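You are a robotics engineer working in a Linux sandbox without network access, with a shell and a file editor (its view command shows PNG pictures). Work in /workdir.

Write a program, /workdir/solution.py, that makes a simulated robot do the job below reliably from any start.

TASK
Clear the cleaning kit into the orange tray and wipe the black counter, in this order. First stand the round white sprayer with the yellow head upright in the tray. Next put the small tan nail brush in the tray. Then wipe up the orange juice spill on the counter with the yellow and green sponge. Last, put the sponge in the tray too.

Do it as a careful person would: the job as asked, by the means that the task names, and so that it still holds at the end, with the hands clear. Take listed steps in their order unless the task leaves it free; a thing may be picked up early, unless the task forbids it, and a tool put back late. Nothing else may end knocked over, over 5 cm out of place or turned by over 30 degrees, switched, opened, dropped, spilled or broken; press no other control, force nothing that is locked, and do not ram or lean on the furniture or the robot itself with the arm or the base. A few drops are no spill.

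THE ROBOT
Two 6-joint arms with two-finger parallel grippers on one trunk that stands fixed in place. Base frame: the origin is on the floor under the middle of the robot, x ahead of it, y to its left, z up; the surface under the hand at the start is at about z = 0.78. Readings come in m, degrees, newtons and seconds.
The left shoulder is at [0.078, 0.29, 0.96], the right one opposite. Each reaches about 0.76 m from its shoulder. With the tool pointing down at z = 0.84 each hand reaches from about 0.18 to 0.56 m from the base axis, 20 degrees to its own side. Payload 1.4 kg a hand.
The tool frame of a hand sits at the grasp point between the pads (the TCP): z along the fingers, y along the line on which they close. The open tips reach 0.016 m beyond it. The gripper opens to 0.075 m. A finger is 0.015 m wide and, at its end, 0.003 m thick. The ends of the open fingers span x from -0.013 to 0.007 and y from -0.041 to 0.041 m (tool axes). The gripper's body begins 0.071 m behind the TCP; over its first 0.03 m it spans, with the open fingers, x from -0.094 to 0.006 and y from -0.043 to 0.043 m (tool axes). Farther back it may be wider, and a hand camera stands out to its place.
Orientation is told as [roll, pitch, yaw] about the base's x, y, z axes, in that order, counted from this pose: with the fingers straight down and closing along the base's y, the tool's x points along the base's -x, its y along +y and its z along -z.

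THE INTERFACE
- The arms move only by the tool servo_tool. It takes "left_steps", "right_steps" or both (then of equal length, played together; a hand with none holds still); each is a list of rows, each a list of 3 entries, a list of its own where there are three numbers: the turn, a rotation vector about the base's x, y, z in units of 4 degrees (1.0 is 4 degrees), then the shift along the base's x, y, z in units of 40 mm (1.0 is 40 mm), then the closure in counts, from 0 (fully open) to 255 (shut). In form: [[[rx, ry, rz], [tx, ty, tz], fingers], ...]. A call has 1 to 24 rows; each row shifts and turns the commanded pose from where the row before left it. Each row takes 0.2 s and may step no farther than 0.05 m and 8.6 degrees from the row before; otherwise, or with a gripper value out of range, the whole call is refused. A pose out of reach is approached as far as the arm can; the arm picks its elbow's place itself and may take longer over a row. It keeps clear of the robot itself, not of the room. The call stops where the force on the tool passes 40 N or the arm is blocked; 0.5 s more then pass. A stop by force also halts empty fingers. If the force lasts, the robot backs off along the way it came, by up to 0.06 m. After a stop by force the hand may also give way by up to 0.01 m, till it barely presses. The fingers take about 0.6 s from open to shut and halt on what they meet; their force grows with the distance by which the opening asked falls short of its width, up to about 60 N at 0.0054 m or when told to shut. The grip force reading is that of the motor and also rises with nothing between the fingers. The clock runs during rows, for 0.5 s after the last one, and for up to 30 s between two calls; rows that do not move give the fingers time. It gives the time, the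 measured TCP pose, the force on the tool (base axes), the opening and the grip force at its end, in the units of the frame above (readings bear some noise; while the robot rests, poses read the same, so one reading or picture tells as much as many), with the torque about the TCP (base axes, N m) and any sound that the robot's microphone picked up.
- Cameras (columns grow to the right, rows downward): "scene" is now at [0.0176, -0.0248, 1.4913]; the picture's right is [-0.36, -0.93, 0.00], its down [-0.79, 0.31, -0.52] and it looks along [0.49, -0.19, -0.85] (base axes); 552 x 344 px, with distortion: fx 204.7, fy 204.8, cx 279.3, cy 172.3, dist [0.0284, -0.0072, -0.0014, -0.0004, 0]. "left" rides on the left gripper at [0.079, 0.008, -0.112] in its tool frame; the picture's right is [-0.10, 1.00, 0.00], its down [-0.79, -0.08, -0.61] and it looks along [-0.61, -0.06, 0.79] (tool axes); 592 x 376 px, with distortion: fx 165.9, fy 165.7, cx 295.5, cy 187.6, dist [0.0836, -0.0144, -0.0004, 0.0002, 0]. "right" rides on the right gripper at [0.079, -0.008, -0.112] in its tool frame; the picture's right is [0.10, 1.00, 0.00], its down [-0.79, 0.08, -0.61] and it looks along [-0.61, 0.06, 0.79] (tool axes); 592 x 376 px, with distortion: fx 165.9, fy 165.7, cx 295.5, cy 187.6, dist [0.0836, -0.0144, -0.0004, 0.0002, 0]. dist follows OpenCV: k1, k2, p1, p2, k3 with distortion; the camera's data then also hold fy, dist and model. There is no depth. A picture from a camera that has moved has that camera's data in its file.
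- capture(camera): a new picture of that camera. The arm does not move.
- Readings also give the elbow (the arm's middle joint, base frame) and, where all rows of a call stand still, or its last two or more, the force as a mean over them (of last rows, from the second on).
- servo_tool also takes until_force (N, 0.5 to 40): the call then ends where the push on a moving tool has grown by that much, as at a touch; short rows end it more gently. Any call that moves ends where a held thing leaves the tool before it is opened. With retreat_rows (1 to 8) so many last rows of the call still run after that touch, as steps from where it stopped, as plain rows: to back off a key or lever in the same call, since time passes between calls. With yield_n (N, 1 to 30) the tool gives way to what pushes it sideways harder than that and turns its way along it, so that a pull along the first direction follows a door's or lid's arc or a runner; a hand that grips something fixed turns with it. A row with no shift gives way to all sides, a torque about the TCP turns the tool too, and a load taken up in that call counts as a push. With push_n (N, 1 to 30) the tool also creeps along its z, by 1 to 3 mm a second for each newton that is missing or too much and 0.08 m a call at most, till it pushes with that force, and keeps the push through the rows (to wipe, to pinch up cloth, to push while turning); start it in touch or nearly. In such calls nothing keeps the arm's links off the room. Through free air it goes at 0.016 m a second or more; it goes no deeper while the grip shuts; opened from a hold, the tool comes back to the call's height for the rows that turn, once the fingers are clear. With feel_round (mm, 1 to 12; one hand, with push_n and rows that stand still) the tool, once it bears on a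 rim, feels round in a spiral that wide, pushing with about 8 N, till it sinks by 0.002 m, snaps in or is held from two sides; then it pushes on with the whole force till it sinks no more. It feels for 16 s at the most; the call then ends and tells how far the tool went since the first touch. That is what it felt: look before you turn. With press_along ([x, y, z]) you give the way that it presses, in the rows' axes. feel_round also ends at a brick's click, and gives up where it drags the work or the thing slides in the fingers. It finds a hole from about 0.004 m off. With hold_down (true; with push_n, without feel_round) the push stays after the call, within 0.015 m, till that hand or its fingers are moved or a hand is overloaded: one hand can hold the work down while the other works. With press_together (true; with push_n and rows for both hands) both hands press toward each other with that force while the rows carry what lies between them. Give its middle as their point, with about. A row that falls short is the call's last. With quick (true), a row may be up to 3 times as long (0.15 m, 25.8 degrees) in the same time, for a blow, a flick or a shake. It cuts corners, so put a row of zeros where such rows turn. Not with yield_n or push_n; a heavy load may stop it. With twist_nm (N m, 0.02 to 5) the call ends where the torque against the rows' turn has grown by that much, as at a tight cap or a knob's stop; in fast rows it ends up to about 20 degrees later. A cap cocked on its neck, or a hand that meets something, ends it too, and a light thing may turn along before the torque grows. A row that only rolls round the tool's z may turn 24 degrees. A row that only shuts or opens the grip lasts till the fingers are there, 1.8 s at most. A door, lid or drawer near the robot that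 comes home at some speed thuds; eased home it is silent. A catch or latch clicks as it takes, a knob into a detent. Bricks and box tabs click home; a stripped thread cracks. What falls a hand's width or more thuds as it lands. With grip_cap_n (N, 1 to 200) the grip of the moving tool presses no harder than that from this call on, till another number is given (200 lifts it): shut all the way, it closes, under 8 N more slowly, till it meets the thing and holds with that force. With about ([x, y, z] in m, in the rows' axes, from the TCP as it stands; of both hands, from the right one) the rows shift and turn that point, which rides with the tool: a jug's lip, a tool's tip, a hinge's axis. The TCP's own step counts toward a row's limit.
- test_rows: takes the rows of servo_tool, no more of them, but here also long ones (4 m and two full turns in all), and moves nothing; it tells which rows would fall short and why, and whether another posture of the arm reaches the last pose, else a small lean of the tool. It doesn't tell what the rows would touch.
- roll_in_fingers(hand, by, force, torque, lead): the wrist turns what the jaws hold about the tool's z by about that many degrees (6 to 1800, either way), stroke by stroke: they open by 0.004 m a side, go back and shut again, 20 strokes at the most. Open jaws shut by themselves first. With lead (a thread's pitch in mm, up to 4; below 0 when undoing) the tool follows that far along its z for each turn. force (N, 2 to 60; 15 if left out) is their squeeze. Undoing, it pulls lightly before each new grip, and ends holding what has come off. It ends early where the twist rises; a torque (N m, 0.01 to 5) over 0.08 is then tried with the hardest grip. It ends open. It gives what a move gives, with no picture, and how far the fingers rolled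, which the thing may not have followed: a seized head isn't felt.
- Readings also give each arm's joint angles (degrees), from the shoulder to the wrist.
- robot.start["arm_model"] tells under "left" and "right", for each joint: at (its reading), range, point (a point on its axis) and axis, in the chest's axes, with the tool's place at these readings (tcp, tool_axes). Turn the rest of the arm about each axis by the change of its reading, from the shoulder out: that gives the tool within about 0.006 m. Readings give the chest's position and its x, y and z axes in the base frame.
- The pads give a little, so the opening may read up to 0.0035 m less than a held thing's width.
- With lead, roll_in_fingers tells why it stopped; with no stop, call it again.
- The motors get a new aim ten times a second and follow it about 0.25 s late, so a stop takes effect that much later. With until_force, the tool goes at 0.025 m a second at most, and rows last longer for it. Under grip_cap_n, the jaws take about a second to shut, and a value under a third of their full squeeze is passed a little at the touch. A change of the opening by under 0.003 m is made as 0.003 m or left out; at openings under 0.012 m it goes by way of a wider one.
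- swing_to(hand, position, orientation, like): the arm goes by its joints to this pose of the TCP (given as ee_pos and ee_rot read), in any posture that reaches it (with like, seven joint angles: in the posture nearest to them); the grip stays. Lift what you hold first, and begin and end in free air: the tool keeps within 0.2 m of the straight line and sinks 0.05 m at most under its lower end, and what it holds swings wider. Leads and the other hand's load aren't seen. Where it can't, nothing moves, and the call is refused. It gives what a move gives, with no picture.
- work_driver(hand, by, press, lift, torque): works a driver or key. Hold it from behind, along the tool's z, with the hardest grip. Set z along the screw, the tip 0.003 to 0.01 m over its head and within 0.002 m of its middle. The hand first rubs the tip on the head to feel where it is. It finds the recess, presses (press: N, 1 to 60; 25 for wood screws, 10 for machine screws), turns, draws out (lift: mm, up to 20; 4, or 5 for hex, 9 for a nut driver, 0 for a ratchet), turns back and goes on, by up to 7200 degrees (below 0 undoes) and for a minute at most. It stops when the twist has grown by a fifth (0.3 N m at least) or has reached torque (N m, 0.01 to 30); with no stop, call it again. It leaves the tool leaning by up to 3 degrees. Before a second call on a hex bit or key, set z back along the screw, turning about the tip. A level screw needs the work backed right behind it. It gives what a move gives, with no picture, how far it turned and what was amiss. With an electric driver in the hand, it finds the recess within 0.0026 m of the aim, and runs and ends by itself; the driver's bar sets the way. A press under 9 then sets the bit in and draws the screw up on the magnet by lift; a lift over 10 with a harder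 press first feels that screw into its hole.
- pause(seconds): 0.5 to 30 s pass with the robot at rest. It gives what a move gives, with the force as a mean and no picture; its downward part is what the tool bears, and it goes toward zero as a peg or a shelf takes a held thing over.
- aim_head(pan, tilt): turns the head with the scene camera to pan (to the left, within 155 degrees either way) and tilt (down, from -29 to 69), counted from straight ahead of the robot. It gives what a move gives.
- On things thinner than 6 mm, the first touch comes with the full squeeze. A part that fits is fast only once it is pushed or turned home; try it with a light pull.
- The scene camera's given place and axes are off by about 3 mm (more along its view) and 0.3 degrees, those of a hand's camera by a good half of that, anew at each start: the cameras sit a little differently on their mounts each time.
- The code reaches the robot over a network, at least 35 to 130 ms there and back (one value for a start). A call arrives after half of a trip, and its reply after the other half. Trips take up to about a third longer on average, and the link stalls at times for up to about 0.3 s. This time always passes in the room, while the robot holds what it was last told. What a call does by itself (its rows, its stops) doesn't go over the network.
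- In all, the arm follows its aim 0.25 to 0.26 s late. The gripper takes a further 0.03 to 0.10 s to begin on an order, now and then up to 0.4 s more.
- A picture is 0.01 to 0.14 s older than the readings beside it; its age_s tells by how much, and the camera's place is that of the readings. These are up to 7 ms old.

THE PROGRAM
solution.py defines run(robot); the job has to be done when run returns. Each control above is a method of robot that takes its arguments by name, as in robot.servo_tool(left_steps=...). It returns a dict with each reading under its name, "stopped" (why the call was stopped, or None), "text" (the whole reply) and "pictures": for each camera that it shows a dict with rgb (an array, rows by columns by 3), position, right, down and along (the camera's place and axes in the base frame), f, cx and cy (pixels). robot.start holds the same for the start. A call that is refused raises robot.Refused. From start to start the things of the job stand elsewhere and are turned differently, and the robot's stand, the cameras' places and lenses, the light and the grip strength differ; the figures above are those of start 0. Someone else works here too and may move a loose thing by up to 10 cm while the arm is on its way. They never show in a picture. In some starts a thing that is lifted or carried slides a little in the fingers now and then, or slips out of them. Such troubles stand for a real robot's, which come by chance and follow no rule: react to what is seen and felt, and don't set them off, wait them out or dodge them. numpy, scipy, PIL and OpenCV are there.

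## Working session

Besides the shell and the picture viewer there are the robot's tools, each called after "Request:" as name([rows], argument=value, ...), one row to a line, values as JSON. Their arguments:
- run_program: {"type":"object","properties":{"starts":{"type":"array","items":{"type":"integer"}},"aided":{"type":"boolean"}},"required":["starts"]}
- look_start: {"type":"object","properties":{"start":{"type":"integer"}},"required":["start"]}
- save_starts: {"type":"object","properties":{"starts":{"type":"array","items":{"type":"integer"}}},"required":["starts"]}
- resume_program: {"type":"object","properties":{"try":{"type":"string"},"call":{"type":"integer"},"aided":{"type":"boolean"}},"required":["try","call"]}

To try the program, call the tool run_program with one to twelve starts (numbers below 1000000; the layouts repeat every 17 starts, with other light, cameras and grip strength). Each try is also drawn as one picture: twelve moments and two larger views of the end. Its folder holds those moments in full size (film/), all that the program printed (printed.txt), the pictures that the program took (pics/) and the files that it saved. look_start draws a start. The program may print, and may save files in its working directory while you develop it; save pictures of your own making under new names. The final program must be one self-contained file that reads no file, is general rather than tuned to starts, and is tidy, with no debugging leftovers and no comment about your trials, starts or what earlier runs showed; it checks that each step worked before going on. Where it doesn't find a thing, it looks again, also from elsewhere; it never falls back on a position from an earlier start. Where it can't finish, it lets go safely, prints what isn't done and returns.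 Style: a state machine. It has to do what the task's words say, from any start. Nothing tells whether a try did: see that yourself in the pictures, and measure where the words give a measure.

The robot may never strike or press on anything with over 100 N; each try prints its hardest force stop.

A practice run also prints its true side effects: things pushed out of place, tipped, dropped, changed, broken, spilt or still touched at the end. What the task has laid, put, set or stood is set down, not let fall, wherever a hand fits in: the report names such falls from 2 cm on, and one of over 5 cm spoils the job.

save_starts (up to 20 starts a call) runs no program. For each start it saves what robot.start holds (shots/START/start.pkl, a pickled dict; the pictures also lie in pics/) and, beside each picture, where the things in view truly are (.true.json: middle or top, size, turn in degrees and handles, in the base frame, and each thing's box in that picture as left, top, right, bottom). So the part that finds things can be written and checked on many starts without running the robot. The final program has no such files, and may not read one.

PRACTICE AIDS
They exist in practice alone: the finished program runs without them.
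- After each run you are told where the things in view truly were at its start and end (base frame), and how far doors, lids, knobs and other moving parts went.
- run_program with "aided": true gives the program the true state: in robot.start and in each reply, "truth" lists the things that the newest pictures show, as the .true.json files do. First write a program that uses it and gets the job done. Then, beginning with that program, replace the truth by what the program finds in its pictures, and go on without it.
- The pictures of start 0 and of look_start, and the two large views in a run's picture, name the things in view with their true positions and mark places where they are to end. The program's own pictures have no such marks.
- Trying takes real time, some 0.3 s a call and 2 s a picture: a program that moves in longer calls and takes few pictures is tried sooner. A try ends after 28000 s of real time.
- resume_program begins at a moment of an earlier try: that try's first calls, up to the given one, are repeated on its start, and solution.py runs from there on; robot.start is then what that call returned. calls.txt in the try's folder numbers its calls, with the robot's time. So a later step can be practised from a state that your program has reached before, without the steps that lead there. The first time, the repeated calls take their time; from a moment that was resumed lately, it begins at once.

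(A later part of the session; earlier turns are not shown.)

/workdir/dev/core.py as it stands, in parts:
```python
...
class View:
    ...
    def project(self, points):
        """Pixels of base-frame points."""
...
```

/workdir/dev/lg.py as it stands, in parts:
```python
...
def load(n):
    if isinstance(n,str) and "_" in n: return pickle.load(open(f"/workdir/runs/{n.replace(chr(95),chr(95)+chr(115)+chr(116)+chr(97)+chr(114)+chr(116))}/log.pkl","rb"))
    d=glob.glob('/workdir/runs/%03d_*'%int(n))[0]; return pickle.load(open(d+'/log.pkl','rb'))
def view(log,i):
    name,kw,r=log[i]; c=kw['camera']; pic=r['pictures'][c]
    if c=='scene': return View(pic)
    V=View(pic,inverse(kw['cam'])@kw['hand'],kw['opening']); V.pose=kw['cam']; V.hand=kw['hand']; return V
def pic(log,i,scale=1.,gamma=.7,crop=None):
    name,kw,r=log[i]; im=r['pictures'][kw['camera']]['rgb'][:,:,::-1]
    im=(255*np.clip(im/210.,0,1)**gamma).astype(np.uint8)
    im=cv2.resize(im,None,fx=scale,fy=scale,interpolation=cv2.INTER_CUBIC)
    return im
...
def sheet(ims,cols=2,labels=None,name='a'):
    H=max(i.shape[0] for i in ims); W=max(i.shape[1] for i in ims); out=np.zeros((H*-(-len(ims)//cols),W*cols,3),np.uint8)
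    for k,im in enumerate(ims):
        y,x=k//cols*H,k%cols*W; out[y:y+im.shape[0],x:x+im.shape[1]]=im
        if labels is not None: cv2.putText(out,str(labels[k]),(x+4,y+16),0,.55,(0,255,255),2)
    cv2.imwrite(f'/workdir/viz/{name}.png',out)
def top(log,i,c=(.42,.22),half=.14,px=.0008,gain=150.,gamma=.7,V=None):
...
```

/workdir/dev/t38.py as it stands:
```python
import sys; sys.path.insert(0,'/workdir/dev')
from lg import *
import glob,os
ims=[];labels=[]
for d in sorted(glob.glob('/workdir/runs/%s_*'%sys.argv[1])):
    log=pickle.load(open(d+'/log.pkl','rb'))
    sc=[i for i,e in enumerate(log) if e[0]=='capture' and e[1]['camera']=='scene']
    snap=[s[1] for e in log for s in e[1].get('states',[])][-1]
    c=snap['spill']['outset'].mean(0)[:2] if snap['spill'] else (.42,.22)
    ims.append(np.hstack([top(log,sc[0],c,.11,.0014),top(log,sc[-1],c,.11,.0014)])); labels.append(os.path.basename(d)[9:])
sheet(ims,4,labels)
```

View /workdir/viz/a.png

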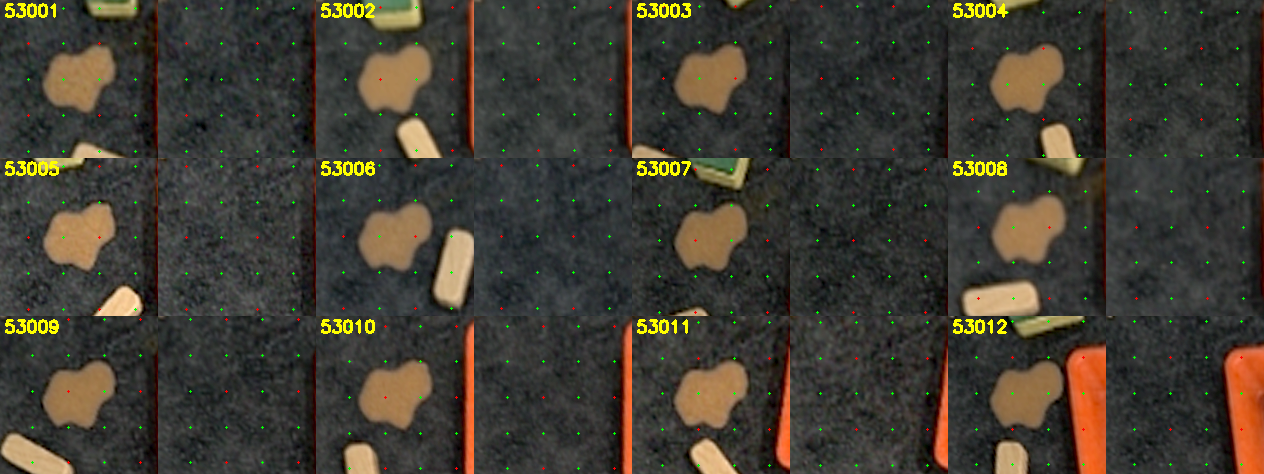

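Request:
run_program(starts=[64000,64001,64002,64003,64004,64005,64006,64007,64008,64009,64010,64011])

```text
start 64000: the program ran to its end; ended at 174 s after 117 calls; force stops 0; side effects: none; picture: runs/033_start64000/film.png
truly, at the start (base frame, m): water sprayer middle [0.41, -0.27, 0.851], turned -90.0 degrees; tray top [0.42, -0.03, 0.784], turned -90.0 degrees; nail brush middle [0.314, 0.182, 0.797], turned 68.0 degrees; sponge middle [0.585, 0.18, 0.796]; yellow spray head middle [0.41, -0.254, 0.88], turned -90.0 degrees; red trigger middle [0.41, -0.231, 0.924], turned to -0.0 degrees (shut 0.0, open 20.0); orange tray middle [0.42, -0.03, 0.809], turned -90.0 degrees; empty soap carton middle [0.606, 0.384, 0.797], turned -104.0 degrees
truly, at the end (base frame, m): water sprayer middle [0.454, -0.092, 0.855], turned -148.0 degrees; tray top [0.42, -0.03, 0.784], turned -90.0 degrees; nail brush middle [0.469, 0.018, 0.801], turned 90.0 degrees; sponge middle [0.401, 0.008, 0.8]; laundry capsule middle [0.591, 0.533, 0.794], turned 4.0 degrees; laundry capsule middle [0.589, 0.576, 0.794], turned -2.0 degrees; empty soap carton middle [0.606, 0.384, 0.797], turned -104.0 degrees; yellow spray head middle [0.467, -0.083, 0.884], turned -148.0 degrees; capsule box middle [0.62, 0.555, 0.8], turned -90.0 degrees
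truly, parts that move: red trigger turns from 0 (shut) to 20 (open) degrees: -0 at the start, -0 to -0 on the way, -0 at the end; bathroom cleaner trigger turns from 0 (shut) to 20 (open) degrees: -0 at the start, -0 to -0 on the way, -0 at the end; top counter drawer slides from 0 (shut) to 420 (open) mm: 0 at the start, 0 to 0 on the way, 0 at the end; left cupboard door turns from 0 (shut) to 100 (open) degrees: 0 at the start, 0 to 0 on the way, 0 at the end
Done: the counter is wiped and the kit is in the tray.

start 64001: the program ran to its end; ended at 161 s after 119 calls; force stops 0; side effects: none; picture: runs/033_start64001/film.png
truly, at the start (base frame, m): water sprayer middle [0.46, -0.22, 0.851], turned -90.0 degrees; tray top [0.47, 0.02, 0.784], turned -90.0 degrees; nail brush middle [0.379, 0.229, 0.797], turned 27.0 degrees; sponge middle [0.619, 0.278, 0.796]; yellow spray head middle [0.46, -0.204, 0.88], turned -90.0 degrees; red trigger middle [0.46, -0.181, 0.924], turned to -0.0 degrees (shut 0.0, open 20.0); orange tray middle [0.47, 0.02, 0.809], turned -90.0 degrees
truly, at the end (base frame, m): water sprayer middle [0.504, -0.046, 0.855], turned -148.0 degrees; tray top [0.47, 0.02, 0.784], turned -90.0 degrees; nail brush middle [0.426, 0.027, 0.801], turned -90.0 degrees; sponge middle [0.503, 0.064, 0.8]
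truly, parts that move: red trigger turns from 0 (shut) to 20 (open) degrees: -0 at the start, -0 to -0 on the way, -0 at the end; bathroom cleaner trigger turns from 0 (shut) to 20 (open) degrees: -0 at the start, -0 to -0 on the way, -0 at the end; top counter drawer slides from 0 (shut) to 420 (open) mm: 0 at the start, 0 to 0 on the way, 0 at the end; left cupboard door turns from 0 (shut) to 100 (open) degrees: 0 at the start, 0 to 0 on the way, 0 at the end
Done: the counter is wiped and the kit is in the tray.

start 64002: the program ran to its end; ended at 189 s after 127 calls; force stops 0; side effects: none; picture: runs/033_start64002/film.png
truly, at the start (base frame, m): water sprayer middle [0.36, -0.27, 0.851], turned -90.0 degrees; tray top [0.349, -0.038, 0.784], turned -95.0 degrees; nail brush middle [0.265, 0.282, 0.797], turned -112.0 degrees; sponge middle [0.553, 0.2, 0.796]; red trigger middle [0.36, -0.231, 0.924], turned to -0.0 degrees (shut 0.0, open 20.0); orange tray middle [0.349, -0.038, 0.809], turned -95.0 degrees; yellow spray head middle [0.36, -0.254, 0.88], turned -90.0 degrees; checked cloth middle [0.578, -0.184, 0.792], its own corners [[0.625, -0.123, 0.781], [0.501, -0.095, 0.781], [0.506, -0.281, 0.781], [0.618, -0.243, 0.781]], 52% lying open; red-striped cloth middle [0.615, 0.015, 0.781], its own corners [[0.504, 0.104, 0.782], [0.515, -0.089, 0.782], [0.725, -0.07, 0.781], [0.712, 0.12, 0.782]], 97% lying open; empty soap carton middle [0.556, 0.384, 0.797], turned -104.0 degrees
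truly, at the end (base frame, m): water sprayer middle [0.376, -0.106, 0.855], turned -140.0 degrees; tray top [0.349, -0.038, 0.784], turned -95.0 degrees; nail brush middle [0.395, 0.014, 0.801], turned 86.0 degrees; sponge middle [0.318, -0.001, 0.8]; laundry capsule middle [0.541, 0.533, 0.794], turned 4.0 degrees; yellow spray head middle [0.389, -0.096, 0.884], turned -140.0 degrees; laundry capsule middle [0.539, 0.576, 0.794], turned -2.0 degrees; empty soap carton middle [0.556, 0.384, 0.797], turned -104.0 degrees; capsule box middle [0.57, 0.555, 0.8], turned -90.0 degrees; red trigger middle [0.406, -0.081, 0.928], turned to -0.0 degrees (shut 0.0, open 20.0); laundry capsule middle [0.601, 0.534, 0.794], turned -4.0 degrees; laundry capsule middle [0.6, 0.577, 0.794], turned 3.0 degrees
truly, parts that move: red trigger turns from 0 (shut) to 20 (open) degrees: -0 at the start, -0 to -0 on the way, -0 at the end; bathroom cleaner trigger turns from 0 (shut) to 20 (open) degrees: -0 at the start, -0 to -0 on the way, -0 at the end; top counter drawer slides from 0 (shut) to 420 (open) mm: 0 at the start, 0 to 0 on the way, 0 at the end; middle counter drawer slides from 0 (shut) to 420 (open) mm: 0 at the start, 0 to 0 on the way, 0 at the end; left cupboard door turns from 0 (shut) to 100 (open) degrees: 0 at the start, 0 to 0 on the way, 0 at the end
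Setback in grasp: the nail brush has been moved
Done: the counter is wiped and the kit is in the tray.

start 64003: the program ran to its end; ended at 177 s after 120 calls; force stops 0; side effects: none; picture: runs/033_start64003/film.png
truly, at the start (base frame, m): water sprayer middle [0.41, -0.27, 0.851], turned -90.0 degrees; tray top [0.42, -0.03, 0.784], turned -90.0 degrees; nail brush middle [0.323, 0.173, 0.797], turned -165.0 degrees; sponge middle [0.597, 0.253, 0.796]; red trigger middle [0.41, -0.231, 0.924], turned to -0.0 degrees (shut 0.0, open 20.0); yellow spray head middle [0.41, -0.254, 0.88], turned -90.0 degrees; orange tray middle [0.42, -0.03, 0.809], turned -90.0 degrees; checked cloth middle [0.628, -0.184, 0.792], its own corners [[0.675, -0.123, 0.781], [0.551, -0.095, 0.781], [0.556, -0.281, 0.781], [0.668, -0.243, 0.781]], 52% lying open; red-striped cloth middle [0.665, 0.015, 0.781], its own corners [[0.554, 0.104, 0.782], [0.565, -0.089, 0.782], [0.775, -0.07, 0.781], [0.762, 0.12, 0.782]], 97% lying open; empty soap carton middle [0.606, 0.384, 0.797], turned -104.0 degrees
truly, at the end (base frame, m): water sprayer middle [0.455, -0.089, 0.855], turned -150.0 degrees; tray top [0.42, -0.03, 0.784], turned -90.0 degrees; nail brush middle [0.468, 0.02, 0.801], turned 90.0 degrees; sponge middle [0.396, 0.008, 0.8]; laundry capsule middle [0.591, 0.533, 0.794], turned 4.0 degrees; yellow spray head middle [0.469, -0.081, 0.884], turned -150.0 degrees; laundry capsule middle [0.589, 0.576, 0.794], turned -2.0 degrees; empty soap carton middle [0.606, 0.384, 0.797], turned -104.0 degrees; capsule box middle [0.62, 0.555, 0.8], turned -90.0 degrees
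truly, parts that move: red trigger turns from 0 (shut) to 20 (open) degrees: -0 at the start, -0 to -0 on the way, -0 at the end; bathroom cleaner trigger turns from 0 (shut) to 20 (open) degrees: -0 at the start, -0 to -0 on the way, -0 at the end; top counter drawer slides from 0 (shut) to 420 (open) mm: 0 at the start, 0 to 0 on the way, 0 at the end; left cupboard door turns from 0 (shut) to 100 (open) degrees: 0 at the start, 0 to 0 on the way, 0 at the end
Done: the counter is wiped and the kit is in the tray.

start 64004: the program ran to its end; ended at 170 s after 116 calls; force stops 0; side effects: none; picture: runs/033_start64004/film.png
truly, at the start (base frame, m): water sprayer middle [0.46, -0.27, 0.851], turned -90.0 degrees; tray top [0.47, -0.03, 0.784], turned -90.0 degrees; nail brush middle [0.37, 0.178, 0.797], turned 138.0 degrees; sponge middle [0.642, 0.262, 0.796]; yellow spray head middle [0.46, -0.254, 0.88], turned -90.0 degrees; red trigger middle [0.46, -0.231, 0.924], turned to -0.0 degrees (shut 0.0, open 20.0); orange tray middle [0.47, -0.03, 0.809], turned -90.0 degrees; empty soap carton middle [0.656, 0.384, 0.797], turned -104.0 degrees
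truly, at the end (base frame, m): water sprayer middle [0.504, -0.098, 0.855], turned -149.0 degrees; tray top [0.47, -0.03, 0.784], turned -90.0 degrees; nail brush middle [0.426, -0.028, 0.801], turned 90.0 degrees; sponge middle [0.501, 0.002, 0.8]
truly, parts that move: red trigger turns from 0 (shut) to 20 (open) degrees: -0 at the start, -0 to -0 on the way, -0 at the end; bathroom cleaner trigger turns from 0 (shut) to 20 (open) degrees: -0 at the start, -0 to -0 on the way, -0 at the end; top counter drawer slides from 0 (shut) to 420 (open) mm: 0 at the start, 0 to 0 on the way, 0 at the end; left cupboard door turns from 0 (shut) to 100 (open) degrees: 0 at the start, 0 to 0 on the way, 0 at the end
Done: the counter is wiped and the kit is in the tray.

start 64005: the program ran to its end; ended at 206 s after 147 calls; force stops 0; side effects: none; picture: runs/033_start64005/film.png
truly, at the start (base frame, m): water sprayer middle [0.46, -0.27, 0.851], turned -90.0 degrees; tray top [0.443, -0.057, 0.784], turned 4.0 degrees; nail brush middle [0.44, 0.14, 0.797], turned -15.0 degrees; sponge middle [0.664, 0.201, 0.796]; yellow spray head middle [0.46, -0.254, 0.88], turned -90.0 degrees; red trigger middle [0.46, -0.231, 0.924], turned to -0.0 degrees (shut 0.0, open 20.0); orange tray middle [0.443, -0.057, 0.809], turned 4.0 degrees
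truly, at the end (base frame, m): water sprayer middle [0.506, -0.09, 0.855], turned -157.0 degrees; tray top [0.443, -0.057, 0.784], turned 4.0 degrees; nail brush middle [0.432, -0.013, 0.801], turned 4.0 degrees; sponge middle [0.415, -0.088, 0.8]
truly, parts that move: red trigger turns from 0 (shut) to 20 (open) degrees: -0 at the start, -0 to -0 on the way, -0 at the end; bathroom cleaner trigger turns from 0 (shut) to 20 (open) degrees: -0 at the start, -0 to -0 on the way, -0 at the end; top counter drawer slides from 0 (shut) to 420 (open) mm: 0 at the start, 0 to 0 on the way, 0 at the end; left cupboard door turns from 0 (shut) to 100 (open) degrees: 0 at the start, 0 to 0 on the way, 0 at the end; middle counter drawer slides from 0 (shut) to 420 (open) mm: 0 at the start, 0 to 0 on the way, 0 at the end
Done: the counter is wiped and the kit is in the tray.

start 64006: the program ran to its end; ended at 169 s after 113 calls; force stops 0; side effects: none; picture: runs/033_start64006/film.png
truly, at the start (base frame, m): water sprayer middle [0.46, -0.22, 0.851], turned -90.0 degrees; tray top [0.439, 0.004, 0.784], turned 80.0 degrees; nail brush middle [0.355, 0.317, 0.797], turned 108.0 degrees; sponge middle [0.619, 0.256, 0.796]; yellow spray head middle [0.46, -0.204, 0.88], turned -90.0 degrees; red trigger middle [0.46, -0.181, 0.924], turned to -0.0 degrees (shut 0.0, open 20.0); orange tray middle [0.439, 0.004, 0.809], turned 80.0 degrees
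truly, at the end (base frame, m): water sprayer middle [0.465, -0.067, 0.855], turned -145.0 degrees; tray top [0.439, 0.004, 0.784], turned 80.0 degrees; nail brush middle [0.39, -0.012, 0.801], turned 82.0 degrees; sponge middle [0.476, 0.033, 0.8]
truly, parts that move: red trigger turns from 0 (shut) to 20 (open) degrees: -0 at the start, -0 to -0 on the way, -0 at the end; top counter drawer slides from 0 (shut) to 420 (open) mm: 0 at the start, 0 to 0 on the way, 0 at the end; middle counter drawer slides from 0 (shut) to 420 (open) mm: 0 at the start, 0 to 0 on the way, 0 at the end; left cupboard door turns from 0 (shut) to 100 (open) degrees: 0 at the start, 0 to 0 on the way, 0 at the end; bathroom cleaner trigger turns from 0 (shut) to 20 (open) degrees: -0 at the start, -0 to -0 on the way, -0 at the end
Done: the counter is wiped and the kit is in the tray.

start 64007: the program ran to its end; ended at 186 s after 129 calls; force stops 0; side effects: none; picture: runs/033_start64007/film.png
truly, at the start (base frame, m): water sprayer middle [0.46, -0.27, 0.851], turned -90.0 degrees; tray top [0.47, -0.03, 0.784], turned -90.0 degrees; nail brush middle [0.385, 0.258, 0.797], turned 98.0 degrees; sponge middle [0.623, 0.195, 0.796]; yellow spray head middle [0.46, -0.254, 0.88], turned -90.0 degrees; red trigger middle [0.46, -0.231, 0.924], turned to -0.0 degrees (shut 0.0, open 20.0); orange tray middle [0.47, -0.03, 0.809], turned -90.0 degrees
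truly, at the end (base frame, m): water sprayer middle [0.504, -0.094, 0.855], turned -147.0 degrees; tray top [0.47, -0.03, 0.784], turned -90.0 degrees; nail brush middle [0.419, -0.039, 0.801], turned 90.0 degrees; sponge middle [0.488, 0.01, 0.8]
truly, parts that move: red trigger turns from 0 (shut) to 20 (open) degrees: -0 at the start, -0 to -0 on the way, -0 at the end; bathroom cleaner trigger turns from 0 (shut) to 20 (open) degrees: -0 at the start, -0 to -0 on the way, -0 at the end; top counter drawer slides from 0 (shut) to 420 (open) mm: 0 at the start, 0 to 0 on the way, 0 at the end; middle counter drawer slides from 0 (shut) to 420 (open) mm: 0 at the start, 0 to 0 on the way, 0 at the end; left cupboard door turns from 0 (shut) to 100 (open) degrees: 0 at the start, 0 to 0 on the way, 0 at the end
Done: the counter is wiped and the kit is in the tray.

start 64008: the program ran to its end; ended at 182 s after 119 calls; force stops 0; side effects: none; picture: runs/033_start64008/film.png
truly, at the start (base frame, m): water sprayer middle [0.36, -0.22, 0.851], turned -90.0 degrees; tray top [0.33, 0.014, 0.784], turned 90.0 degrees; nail brush middle [0.297, 0.327, 0.797], turned -120.0 degrees; sponge middle [0.564, 0.228, 0.796]; red trigger middle [0.36, -0.181, 0.924], turned to -0.0 degrees (shut 0.0, open 20.0); yellow spray head middle [0.36, -0.204, 0.88], turned -90.0 degrees; orange tray middle [0.33, 0.014, 0.809], turned 90.0 degrees; empty soap carton middle [0.556, 0.434, 0.797], turned -104.0 degrees; checked cloth middle [0.578, -0.134, 0.792], its own corners [[0.625, -0.073, 0.781], [0.501, -0.045, 0.781], [0.506, -0.231, 0.781], [0.618, -0.193, 0.781]], 52% lying open; red-striped cloth middle [0.615, 0.065, 0.781], its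 own corners [[0.504, 0.154, 0.782], [0.515, -0.039, 0.782], [0.725, -0.02, 0.781], [0.712, 0.17, 0.782]], 97% lying open; top counter drawer middle [0.454, 0.415, 0.63], slid to 0.0 (shut 0.0, open 0.42); bathroom cleaner trigger middle [0.743, 0.254, 1.005], turned to -0.0 degrees (shut 0.0, open 20.0)
truly, at the end (base frame, m): water sprayer middle [0.369, -0.048, 0.855], turned -135.0 degrees; tray top [0.33, 0.014, 0.784], turned 90.0 degrees; nail brush middle [0.284, -0.001, 0.801], turned 91.0 degrees; sponge middle [0.354, 0.062, 0.8]; empty soap carton middle [0.556, 0.434, 0.797], turned -104.0 degrees; laundry capsule middle [0.541, 0.583, 0.794], turned 4.0 degrees; laundry capsule middle [0.539, 0.626, 0.794], turned -2.0 degrees; capsule box middle [0.57, 0.605, 0.8], turned -90.0 degrees; yellow spray head middle [0.38, -0.037, 0.884], turned -135.0 degrees; laundry capsule middle [0.601, 0.584, 0.794], turned -4.0 degrees; laundry capsule middle [0.6, 0.627, 0.794], turned 3.0 degrees; top counter drawer middle [0.454, 0.415, 0.63], slid to 0.0 (shut 0.0, open 0.42)
truly, parts that move: red trigger turns from 0 (shut) to 20 (open) degrees: -0 at the start, -0 to -0 on the way, -0 at the end; top counter drawer slides from 0 (shut) to 420 (open) mm: 0 at the start, 0 to 0 on the way, 0 at the end; bathroom cleaner trigger turns from 0 (shut) to 20 (open) degrees: -0 at the start, -0 to -0 on the way, -0 at the end; middle counter drawer slides from 0 (shut) to 420 (open) mm: 0 at the start, 0 to 0 on the way, 0 at the end; left cupboard door turns from 0 (shut) to 100 (open) degrees: 0 at the start, 0 to 0 on the way, 0 at the end
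Done: the counter is wiped and the kit is in the tray.

start 64009: the program ran to its end; ended at 239 s after 162 calls; force stops 0; side effects: none; picture: runs/033_start64009/film.png
truly, at the start (base frame, m): water sprayer middle [0.46, -0.22, 0.851], turned -90.0 degrees; tray top [0.449, 0.029, 0.784], turned 89.0 degrees; nail brush middle [0.366, 0.311, 0.797], turned 7.0 degrees; sponge middle [0.678, 0.272, 0.796]; yellow spray head middle [0.46, -0.204, 0.88], turned -90.0 degrees; red trigger middle [0.46, -0.181, 0.924], turned to -0.0 degrees (shut 0.0, open 20.0); orange tray middle [0.449, 0.029, 0.809], turned 89.0 degrees
truly, at the end (base frame, m): water sprayer middle [0.48, -0.039, 0.855], turned -150.0 degrees; tray top [0.449, 0.029, 0.784], turned 89.0 degrees; nail brush middle [0.495, 0.069, 0.801], turned -90.0 degrees; sponge middle [0.42, 0.062, 0.8]
truly, parts that move: red trigger turns from 0 (shut) to 20 (open) degrees: -0 at the start, -0 to -0 on the way, -0 at the end; bathroom cleaner trigger turns from 0 (shut) to 20 (open) degrees: -0 at the start, -0 to -0 on the way, -0 at the end; top counter drawer slides from 0 (shut) to 420 (open) mm: 0 at the start, 0 to 0 on the way, 0 at the end; middle counter drawer slides from 0 (shut) to 420 (open) mm: 0 at the start, 0 to 0 on the way, 0 at the end; left cupboard door turns from 0 (shut) to 100 (open) degrees: 0 at the start, 0 to 0 on the way, 0 at the end
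Setback in set_aside: the sponge clings to the fingers
Done: the counter is wiped and the kit is in the tray.

start 64010: the program ran to its end; ended at 179 s after 117 calls; force stops 0; side effects: none; picture: runs/033_start64010/film.png
truly, at the start (base frame, m): water sprayer middle [0.41, -0.32, 0.851], turned -90.0 degrees; tray top [0.414, -0.068, 0.784], turned -98.0 degrees; nail brush middle [0.328, 0.16, 0.797], turned -142.0 degrees; sponge middle [0.618, 0.197, 0.796]; red trigger middle [0.41, -0.281, 0.924], turned to -0.0 degrees (shut 0.0, open 20.0); yellow spray head middle [0.41, -0.304, 0.88], turned -90.0 degrees; orange tray middle [0.414, -0.068, 0.809], turned -98.0 degrees; checked cloth middle [0.628, -0.234, 0.792], its own corners [[0.675, -0.173, 0.781], [0.551, -0.145, 0.781], [0.556, -0.331, 0.781], [0.668, -0.293, 0.781]], 52% lying open; empty soap carton middle [0.606, 0.334, 0.797], turned -104.0 degrees; red-striped cloth middle [0.665, -0.035, 0.781], its own corners [[0.554, 0.054, 0.782], [0.565, -0.139, 0.782], [0.775, -0.12, 0.781], [0.762, 0.07, 0.782]], 97% lying open
truly, at the end (base frame, m): water sprayer middle [0.436, -0.138, 0.855], turned -154.0 degrees; tray top [0.414, -0.068, 0.784], turned -98.0 degrees; nail brush middle [0.465, -0.025, 0.801], turned 83.0 degrees; sponge middle [0.393, -0.044, 0.8]; yellow spray head middle [0.451, -0.131, 0.884], turned -154.0 degrees; red trigger middle [0.471, -0.121, 0.928], turned to -0.0 degrees (shut 0.0, open 20.0); laundry capsule middle [0.591, 0.483, 0.794], turned 4.0 degrees; laundry capsule middle [0.589, 0.526, 0.794], turned -2.0 degrees
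truly, parts that move: red trigger turns from 0 (shut) to 20 (open) degrees: -0 at the start, -0 to -0 on the way, -0 at the end; bathroom cleaner trigger turns from 0 (shut) to 20 (open) degrees: -0 at the start, -0 to -0 on the way, -0 at the end; top counter drawer slides from 0 (shut) to 420 (open) mm: 0 at the start, 0 to 0 on the way, 0 at the end; middle counter drawer slides from 0 (shut) to 420 (open) mm: 0 at the start, 0 to 0 on the way, 0 at the end; left cupboard door turns from 0 (shut) to 100 (open) degrees: 0 at the start, 0 to 0 on the way, 0 at the end
Done: the counter is wiped and the kit is in the tray.

start 64011: the program ran to its end; ended at 193 s after 127 calls; force stops 0; side effects: none; picture: runs/033_start64011/film.png
truly, at the start (base frame, m): water sprayer middle [0.41, -0.22, 0.851], turned -90.0 degrees; tray top [0.384, 0.058, 0.784], turned -83.0 degrees; nail brush middle [0.321, 0.291, 0.797], turned 177.0 degrees; sponge middle [0.574, 0.251, 0.796]; yellow spray head middle [0.41, -0.204, 0.88], turned -90.0 degrees; red trigger middle [0.41, -0.181, 0.924], turned to -0.0 degrees (shut 0.0, open 20.0); orange tray middle [0.384, 0.058, 0.809], turned -83.0 degrees; empty soap carton middle [0.606, 0.434, 0.797], turned -104.0 degrees; red-striped cloth middle [0.665, 0.065, 0.781], its own corners [[0.554, 0.154, 0.782], [0.565, -0.039, 0.782], [0.775, -0.02, 0.781], [0.762, 0.17, 0.782]], 97% lying open
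truly, at the end (base frame, m): water sprayer middle [0.425, -0.001, 0.855], turned -141.0 degrees; tray top [0.384, 0.058, 0.784], turned -83.0 degrees; nail brush middle [0.42, 0.108, 0.801], turned 97.0 degrees; sponge middle [0.349, 0.078, 0.8]; empty soap carton middle [0.606, 0.434, 0.797], turned -104.0 degrees; laundry capsule middle [0.591, 0.583, 0.794], turned 4.0 degrees
truly, parts that move: red trigger turns from 0 (shut) to 20 (open) degrees: -0 at the start, -0 to -0 on the way, -0 at the end; bathroom cleaner trigger turns from 0 (shut) to 20 (open) degrees: -0 at the start, -0 to -0 on the way, -0 at the end; top counter drawer slides from 0 (shut) to 420 (open) mm: 0 at the start, 0 to 0 on the way, 0 at the end; middle counter drawer slides from 0 (shut) to 420 (open) mm: 0 at the start, 0 to 0 on the way, 0 at the end; left cupboard door turns from 0 (shut) to 100 (open) degrees: 0 at the start, 0 to 0 on the way, 0 at the end
Done: the counter is wiped and the kit is in the tray.
```

```bash
cd /workdir && python3 dev/t38.py 033; python3 dev/t40.py 033; grep -n "lies_flat" -B8 -A3 runs/033_start64009/trace.txt | cut -c1-170 | sed -n 1,60p
```

```text
033_start64000 Spr   3   2 y  0 | Bru   6  -7 y -1 | Spo   7  -6 y -1 1/1 0/2 1/3 0/0 wipes 1 aside 0 nudge 0 cling 0 left 2
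033_start64001 Spr   6  -2 y -3 | Bru   5  -4 y -1 | Spo   4  -5 y  0 1/1 1/1 0/1 0/0 wipes 1 aside 0 nudge 0 cling 0 left 0
033_start64002 Spr   4  -3 y -6 | Bru   0   0 y  0 | Spo  -3  -4 y -1 1/2 1/0 0/2 1/1 wipes 1 aside 0 nudge 0 cling 0 left 0
033_start64003 Spr   6   6 y -7 | Bru   4   0 y -1 | Spo   2  -5 y  0 1/2 0/0 1/1 0/0 wipes 1 aside 0 nudge 0 cling 0 left 2
033_start64004 Spr   5  -5 y -1 | Bru   4  -3 y  0 | Spo   2  -7 y  1 0/1 1/2 0/0 0/1 wipes 1 aside 0 nudge 0 cling 0 left 2
033_start64005 Spr   3  -4 y  1 | Bru   9   0 y  0 | Spo  12   1 y  1 1/2 0/1 0/1 0/1 wipes 1 aside 1 nudge 0 cling 0 left 0
033_start64006 Spr   7  -1 y -1 | Bru   8  -6 y  2 | Spo   5  -9 y  0 0/1 0/1 1/2 0/0 wipes 1 aside 0 nudge 0 cling 0 left 2
033_start64007 Spr   5  -1 y -4 | Bru   2  -1 y  0 | Spo  -1  -4 y  1 0/1 1/1 0/0 0/0 wipes 1 aside 0 nudge 1 cling 0 left 2
033_start64008 Spr   3   3 y -3 | Bru   6   0 y  0 | Spo   5  -5 y -1 1/2 1/1 0/1 0/0 wipes 1 aside 0 nudge 0 cling 0 left 0
033_start64009 Spr   6  -4 y -4 | Bru   4  -2 y  0 | Spo   1  -1 y  0 0/2 0/2 0/1 0/0 wipes 1 aside 1 nudge 0 cling 3 left 4
033_start64010 Spr   2  -3 y  1 | Bru   2   0 y  0 | Spo   1  -3 y -1 1/2 1/2 0/1 0/0 wipes 1 aside 0 nudge 0 cling 0 left 0
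033_start64011 Spr   6   0 y -3 | Bru   0  -4 y  1 | Spo  -2  -5 y  1 1/4 1/2 0/0 0/0 wipes 1 aside 0 nudge 0 cling 0 left 2
139-  #90 capture left
140-  #91 t126.9 servo l x2  [0.5115, 0.4225, 0.823] [1.5, -40.0, -61.0] [1.8, 0.6, 1.0] 0.0403 6.1   err 1.4 1.3 -0.8
141-  #92 capture left
142-  #93 t128.7 servo l x5  [0.5121, 0.4203, 0.8097] [1.4, -40.2, -61.0] [0.1, 0.7, 3.5] 0.0403 6.2   err -2.7 0.8 -2.2
143-  #94 t130.3 servo l x4  [0.5122, 0.42, 0.808] [1.3, -40.2, -61.0] [0.2, 0.3, 2.7] 0.0644 0.0  
144-  #95 t131.5 servo l x2  [0.5116, 0.4199, 0.8068] [1.1, -40.2, -60.8] [-0.2, 0.0, 1.8] 0.0749 0.2  
145-  #96 t133.1 servo l x5  [0.4925, 0.4531, 0.8454] [0.3, -39.9, -60.1] [4.7, 2.8, -2.7] 0.0749 0.0   err 4.6 -1.7 4.2
146-  #97 capture left
147:    sponge_lies_flat False
148-  #98 t134.9 servo l x5  [0.5146, 0.4224, 0.8125] [2.0, -40.3, -61.6] [1.9, 1.6, 1.7] 0.0749 0.0   err -1.3 3.2 -2.5
149-  #99 t136.5 servo l x4  [0.5136, 0.4221, 0.8114] [1.8, -40.2, -61.5] [0.9, 1.4, 1.8] 0.0514 3.5  
150-  #100 t138.1 servo l x4  [0.5134, 0.4221, 0.8114] [1.7, -40.2, -61.4] [-1.2, -0.7, 0.5] 0.0648 0.1  
151-  #101 t139.3 servo l x2  [0.5135, 0.4225, 0.8098] [2.0, -40.2, -61.6] [0.2, 1.4, 1.4] 0.0745 0.0  
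152-  #102 t141.0 servo l x5  [0.494, 0.4516, 0.8497] [0.5, -39.9, -60.3] [0.0, -1.8, -4.0] 0.0745 0.0   err 0.4 -1.0 2.2
153-  #103 capture left
154:    sponge_lies_flat False
155-  #104 t142.8 servo l x5  [0.5133, 0.4242, 0.8141] [2.4, -40.4, -61.7] [0.9, 0.8, 3.4] 0.0745 0.0   err -0.7 2.9 -5.1
156-  #105 t144.6 servo l x4  [0.5134, 0.4225, 0.8135] [2.3, -40.4, -61.8] [0.0, 1.2, 1.9] 0.0497 3.5  
157-  #106 t146.2 servo l x4  [0.5128, 0.4221, 0.8119] [2.0, -40.4, -61.2] [-1.1, -0.9, 1.4] 0.064 0.5  
158-  #107 t147.4 servo l x2  [0.5122, 0.422, 0.8115] [1.8, -40.4, -61.0] [-3.4, -2.7, 0.3] 0.0749 0.1  
159-  #108 t149.0 servo l x5  [0.4928, 0.4525, 0.8484] [0.8, -39.8, -60.8] [-0.9, -0.6, -3.4] 0.0749 0.1   err 2.2 -1.7 2.3
160-  #109 capture left
161:    sponge_lies_flat False
162-  #110 t150.9 servo l x5  [0.5154, 0.4236, 0.8174] [2.2, -40.4, -61.7] [-0.6, -0.4, 2.4] 0.0749 0.0   err -4.0 4.5 -6.7
163-  #111 t152.5 servo l x4  [0.5159, 0.4229, 0.8164] [2.4, -40.6, -61.8] [0.9, 0.6, 2.7] 0.0514 2.1  
164-SETBACK the sponge clings to the fingers
--
221-  #151 capture left
222-  #152 t222.8 servo l x3  [0.4188, 0.0597, 0.8261] [1.7, -20.8, -89.7] [0.5, -0.2, 1.7] 0.0413 5.9   err 2.0 1.1 -0.4
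223-  #153 capture left
224-  #154 t224.6 servo l x5  [0.4187, 0.0583, 0.8156] [1.8, -20.9, -90.2] [-6.3, 4.0, 4.7] 0.0413 6.5   err -1.5 1.1 -6.0
225-  #155 t226.7 servo l x4  [0.4186, 0.0578, 0.8174] [1.9, -20.9, -90.3] [1.0, -0.1, 1.3] 0.0644 0.4  
226-  #156 t227.9 servo l x2  [0.4186, 0.0578, 0.8173] [1.9, -20.9, -90.3] [1.0, 0.7, -0.2] 0.0749 0.1  
227-  #157 t229.5 servo l x5  [0.4189, 0.0793, 0.8565] [1.0, -20.6, -89.6] [1.5, -1.1, -1.8] 0.0749 0.1   err 5.1 -0.7 10.4
228-  #158 capture left
229:    sponge_lies_flat True
230-  #159 t230.9 servo l x3  [0.4201, 0.0852, 0.8821] [1.6, -20.6, -90.1] [-1.5, -0.3, -2.7] 0.0749 0.1   err 1.7 0.3 -1.6
231-STATE survey Sponge {'Tray': '(0.456 0.034 0.780 y89 t0)', 'Sprayer': '(0.495 -0.036 0.784 y27 t0)', 'Brush': '(0.506 0.075 0.784 y88 t0)', 'Sponge': '(0.427 0.069 0.
232-  #160 t236.3 servo l x24  [0.3283, 0.4142, 1.0101] [-0.1, -14.4, 9.0] [3.8, 2.2, 1.5] 0.0749 0.0  
```

View /workdir/viz/a.png

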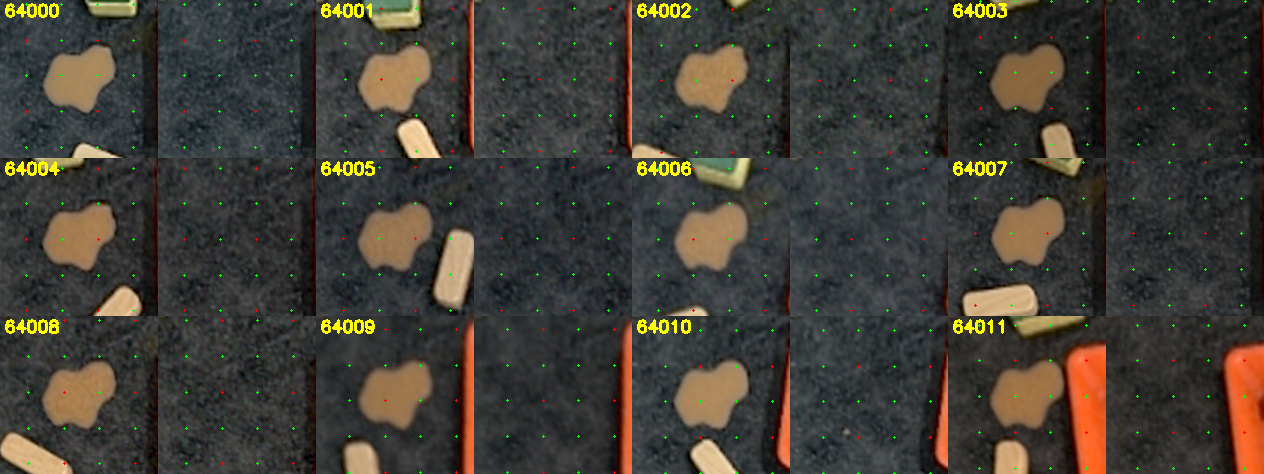

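```bash
cd /workdir && cat dev/lg.py; grep -n "STATE\|strokes\|capture scene" runs/033_start64010/trace.txt | cut -c1-200 | tail -14
```

```text
import sys,glob,time; sys.path.insert(0,'/workdir/dev')
from core import *
import pickle
np.set_printoptions(precision=4,suppress=True,linewidth=190)
def load(n):
    if isinstance(n,str) and "_" in n: return pickle.load(open(f"/workdir/runs/{n.replace(chr(95),chr(95)+chr(115)+chr(116)+chr(97)+chr(114)+chr(116))}/log.pkl","rb"))
    d=glob.glob('/workdir/runs/%03d_*'%int(n))[0]; return pickle.load(open(d+'/log.pkl','rb'))
def view(log,i):
    name,kw,r=log[i]; c=kw['camera']; pic=r['pictures'][c]
    if c=='scene': return View(pic)
    V=View(pic,inverse(kw['cam'])@kw['hand'],kw['opening']); V.pose=kw['cam']; V.hand=kw['hand']; return V
def pic(log,i,scale=1.,gamma=.7,crop=None):
    name,kw,r=log[i]; im=r['pictures'][kw['camera']]['rgb'][:,:,::-1]
    im=(255*np.clip(im/210.,0,1)**gamma).astype(np.uint8)
    im=cv2.resize(im,None,fx=scale,fy=scale,interpolation=cv2.INTER_CUBIC)
    return im
def draw(im,V,shape,pose,scale=1.,col=(0,255,0)):
    if pose is None: return im
    for solids in shape.parts.values():
        for s in solids:
            h=cv2.convexHull(((V.project(apply(pose,s))+.5)*scale-.5).astype(np.float32))
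            cv2.polylines(im,[np.round(h*8).astype(np.int32)],True,col,1,cv2.LINE_AA,3)
    return im
def sheet(ims,cols=2,labels=None,name='a'):
    H=max(i.shape[0] for i in ims); W=max(i.shape[1] for i in ims); out=np.zeros((H*-(-len(ims)//cols),W*cols,3),np.uint8)
    for k,im in enumerate(ims):
        y,x=k//cols*H,k%cols*W; out[y:y+im.shape[0],x:x+im.shape[1]]=im
        if labels is not None: cv2.putText(out,str(labels[k]),(x+4,y+16),0,.55,(0,255,255),2)
    cv2.imwrite(f'/workdir/viz/{name}.png',out)
def top(log,i,c=(.42,.22),half=.14,px=.0008,gain=150.,gamma=.7,V=None):
    V=V or view(log,i); name,kw,r=log[i]; im=r['pictures'][kw['camera']]['rgb'][:,:,::-1]
    a=np.arange(half,-half,-px); Yy,Xx=np.meshgrid(a+c[1],a+c[0]); P=np.stack([Xx,Yy,Xx*0+COUNTER],-1)
    u=V.project(P.reshape(-1,3)).reshape(*Xx.shape,2).astype(np.float32)
    o=cv2.remap(im,u[...,0],u[...,1],cv2.INTER_CUBIC); o=(255*np.clip(o/gain,0,1)**gamma).astype(np.uint8)
    for x in np.arange(-1,1,.05):
        for y in np.arange(-1,1,.05):
            cv2.circle(o,(int(round((c[1]+half-y)/px)),int(round((c[0]+half-x)/px))),1,(0,255,0) if round(x*20)%2 or round(y*20)%2 else (0,0,255),-1)
    return o
if __name__=='__main__':
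    log=load(sys.argv[1]); ids=[int(a) for a in sys.argv[2:]]
    sheet([pic(log,i) for i in ids],2 if len(ids)<7 else 3,ids)
113:STATE choose Brush {'Tray': '(0.424 -0.066 0.780 y82 t0)', 'Sprayer': '(0.453 -0.138 0.784 y23 t0)', 'Brush': '(0.478 -0.022 0.784 y82 t0)', 'Sponge': '(0.631 0.203 0.780 y135 t0)'} juice 395 cpu 
116:STATE reach Sponge {'Tray': '(0.424 -0.066 0.780 y82 t0)', 'Sprayer': '(0.453 -0.138 0.784 y23 t0)', 'Brush': '(0.478 -0.022 0.784 y82 t0)', 'Sponge': '(0.631 0.203 0.780 y135 t0)'} juice 395 cpu 
122:STATE grasp Sponge {'Tray': '(0.424 -0.066 0.780 y82 t0)', 'Sprayer': '(0.453 -0.138 0.784 y23 t0)', 'Brush': '(0.478 -0.022 0.784 y82 t0)', 'Sponge': '(0.623 0.203 0.780 y136 t0)'} juice 395 cpu 
136:STATE wipe Sponge {'Tray': '(0.424 -0.066 0.780 y82 t0)', 'Sprayer': '(0.453 -0.138 0.784 y23 t0)', 'Brush': '(0.478 -0.022 0.784 y82 t0)', 'Sponge': '(0.623 0.201 0.780 y136 t0)'} juice 395 cpu 1
137:    plan_strokes [['(0.439 0.263 0.780 y-165 t0)', '(0.475 0.128 0.780 y-165 t0)'], ['(0.530 0.194 0.780 y105 t0)', '(0.385 0.155 0.780 y105 t0)'], ['(0.519 0.233 0.780 y105 t0)', '(0.461 0.217 0.
149:STATE inspect Sponge {'Tray': '(0.424 -0.066 0.780 y82 t0)', 'Sprayer': '(0.453 -0.138 0.784 y23 t0)', 'Brush': '(0.478 -0.022 0.784 y82 t0)', 'Sponge': '(0.623 0.201 0.780 y136 t0)'} juice 395 cp
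150:  #100 capture scene
152:  #102 capture scene
153:STATE stow Sponge {'Tray': '(0.424 -0.066 0.780 y82 t0)', 'Sprayer': '(0.453 -0.138 0.784 y23 t0)', 'Brush': '(0.478 -0.022 0.784 y82 t0)', 'Sponge': '(0.623 0.201 0.780 y136 t0)'} juice 0 cpu 12.
157:  #105 capture scene
170:STATE survey Sponge {'Tray': '(0.424 -0.066 0.780 y82 t0)', 'Sprayer': '(0.453 -0.138 0.784 y23 t0)', 'Brush': '(0.478 -0.022 0.784 y82 t0)', 'Sponge': '(0.403 -0.037 0.784 y97 t0)'} juice 0 cpu 1
172:  #117 capture scene
174:STATE choose Sponge {'Tray': '(0.424 -0.066 0.780 y82 t0)', 'Sprayer': '(0.453 -0.139 0.784 y25 t0)', 'Brush': '(0.480 -0.022 0.784 y83 t0)', 'Sponge': '(0.404 -0.040 0.784 y96 t0)'} juice 0 cpu 1
175:STATE finish Sponge {'Tray': '(0.424 -0.066 0.780 y82 t0)', 'Sprayer': '(0.453 -0.139 0.784 y25 t0)', 'Brush': '(0.480 -0.022 0.784 y83 t0)', 'Sponge': '(0.404 -0.040 0.784 y96 t0)'} juice 0 cpu 1
```

```bash
cd /workdir && cat > dev/t50.py <<'E'
import sys; sys.path.insert(0,'/workdir/dev')
from lg import *
log=load('033_64010')
snap=[s[1] for e in log for s in e[1].get('states',[])][-1]
c=snap['spill']['outset'].mean(0)[:2]; print(c,snap['spill']['brightness'])
ims=[top(log,i,c,.09,.0005) for i in (next(i for i,e in enumerate(log) if e[0]=='capture' and e[1]['camera']=='scene'),102,117)]
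for i in (102,117):
    V=view(log,i); u=np.round(V.project(snap['spill']['outset'])).astype(int)
    v=V.value[u[:,1],u[:,0]]; k=np.argsort(-v)[:8]
    for j in k: print(i,u[j],v[j].round(),V.hue[u[j,1],u[j,0]].round(),V.saturation[u[j,1],u[j,0]].round(2))
    print(np.median(v))
log2=load('033_64009')
ims+= [pic(log2,i,.75) for i in (97,103,109)]
sheet(ims,3)
E
python3 dev/t50.py
```

```text
[0.4596 0.1858] 89.28945
102 [236 189] 25.0 41.0 0.12
102 [237 189] 24.0 42.0 0.12
102 [229 179] 24.0 308.0 0.01
102 [235 188] 23.0 31.0 0.11
102 [235 189] 23.0 39.0 0.12
102 [236 188] 23.0 36.0 0.1
102 [237 190] 23.0 42.0 0.13
102 [232 190] 22.0 41.0 0.13
15.825188
117 [229 179] 24.0 282.0 0.03
117 [236 189] 24.0 266.0 0.04
117 [237 189] 23.0 269.0 0.06
117 [235 189] 23.0 262.0 0.04
117 [235 188] 23.0 255.0 0.04
117 [228 179] 23.0 267.0 0.03
117 [230 179] 22.0 245.0 0.03
117 [236 188] 22.0 248.0 0.04
16.547104
```

View /workdir/viz/a.png

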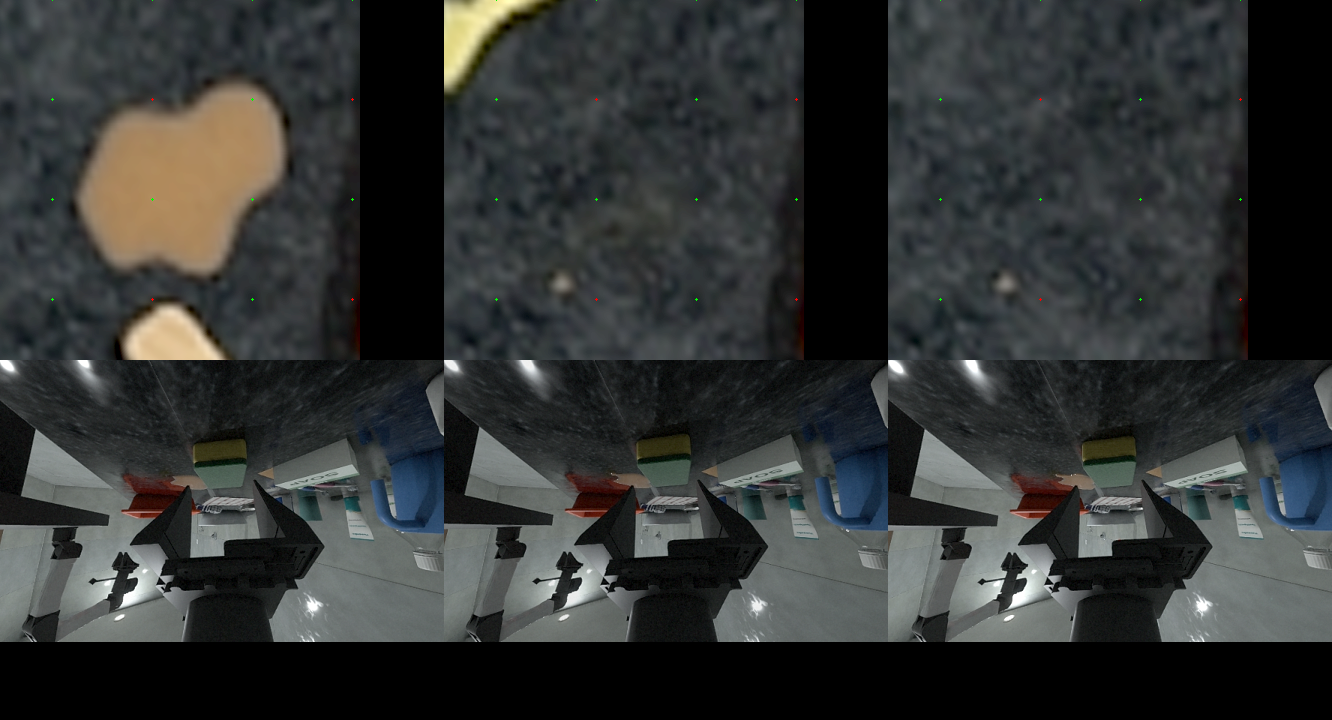

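```bash
cd /workdir && cat > dev/t51.py <<'E'
import sys; sys.path.insert(0,'/workdir/dev')
from lg import *
log=load('033_64010')
c=(0.4596,0.1858)
caps=[i for i,e in enumerate(log) if e[0]=='capture']
print([(i,log[i][1]['camera']) for i in caps])
ids=[i for i in caps if log[i][1]['camera']=='scene' and i>40][:4]+[i for i in caps if log[i][1]['camera']=='left' and 86<i<104]
sheet([top(log,i,c,.12,.0008) for i in ids],4,ids)
E
python3 dev/t51.py; sed -n 136,152p runs/033_start64010/trace.txt | cut -c1-250
```

```text
[(4, 'scene'), (6, 'right'), (8, 'right'), (10, 'right'), (11, 'scene'), (15, 'right'), (17, 'right'), (19, 'right'), (25, 'right'), (28, 'right'), (30, 'right'), (31, 'scene'), (33, 'right'), (35, 'right'), (40, 'scene'), (42, 'left'), (44, 'left'), (46, 'left'), (47, 'scene'), (50, 'left'), (52, 'left'), (58, 'left'), (61, 'left'), (63, 'left'), (64, 'scene'), (66, 'left'), (68, 'left'), (73, 'scene'), (76, 'left'), (79, 'left'), (85, 'left'), (88, 'left'), (92, 'left'), (96, 'left'), (99, 'left'), (100, 'scene'), (102, 'scene'), (104, 'left'), (105, 'scene'), (107, 'left'), (109, 'left'), (114, 'left'), (117, 'scene')]
STATE wipe Sponge {'Tray': '(0.424 -0.066 0.780 y82 t0)', 'Sprayer': '(0.453 -0.138 0.784 y23 t0)', 'Brush': '(0.478 -0.022 0.784 y82 t0)', 'Sponge': '(0.623 0.201 0.780 y136 t0)'} juice 395 cpu 11.2
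    plan_strokes [['(0.439 0.263 0.780 y-165 t0)', '(0.475 0.128 0.780 y-165 t0)'], ['(0.530 0.194 0.780 y105 t0)', '(0.385 0.155 0.780 y105 t0)'], ['(0.519 0.233 0.780 y105 t0)', '(0.461 0.217 0.780 y105 t0)']]
  #89 t129.6 servo l x15  [0.4586, 0.1449, 0.8385] [-1.5, -28.8, 16.3] [-0.1, 0.5, 1.1] 0.042 6.2  
  #90 t135.1 servo l x24  [0.4596, 0.1532, 0.8065] [-4.4, -30.5, 17.2] [4.3, -3.2, 0.7] 0.0421 5.8  
  #91 t136.7 servo l x5  [0.4445, 0.1719, 0.834] [-2.0, -28.0, 16.0] [-1.2, 0.3, -4.3] 0.042 5.8  
  #92 capture left
  #93 t141.0 servo l x17  [0.3931, 0.1651, 0.8342] [-2.4, -31.3, -72.7] [0.4, -1.1, 0.8] 0.042 5.2  
  #94 t146.4 servo l x24  [0.3928, 0.1587, 0.8074] [-3.3, -32.0, -73.4] [-5.1, -1.1, 2.2] 0.0421 6.6  
  #95 t148.2 servo l x6  [0.4186, 0.1694, 0.8401] [-2.9, -31.9, -73.5] [1.3, -0.9, -2.4] 0.042 5.5  
  #96 capture left
  #97 t150.3 servo l x6  [0.4701, 0.231, 0.8349] [-1.3, -30.7, -73.4] [0.0, 0.2, 1.3] 0.042 5.5  
  #98 t154.5 servo l x18  [0.5064, 0.2325, 0.8366] [-3.1, -31.8, -72.6] [0.0, -0.6, -1.8] 0.042 5.6  
  #99 capture left
STATE inspect Sponge {'Tray': '(0.424 -0.066 0.780 y82 t0)', 'Sprayer': '(0.453 -0.138 0.784 y23 t0)', 'Brush': '(0.478 -0.022 0.784 y82 t0)', 'Sponge': '(0.623 0.201 0.780 y136 t0)'} juice 395 cpu 11.9
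  #100 capture scene
  #101 t156.8 servo l x6  [0.5065, 0.2509, 0.8582] [-2.0, -29.7, -43.8] [5.5, 0.0, -0.8] 0.042 5.8  
  #102 capture scene
```

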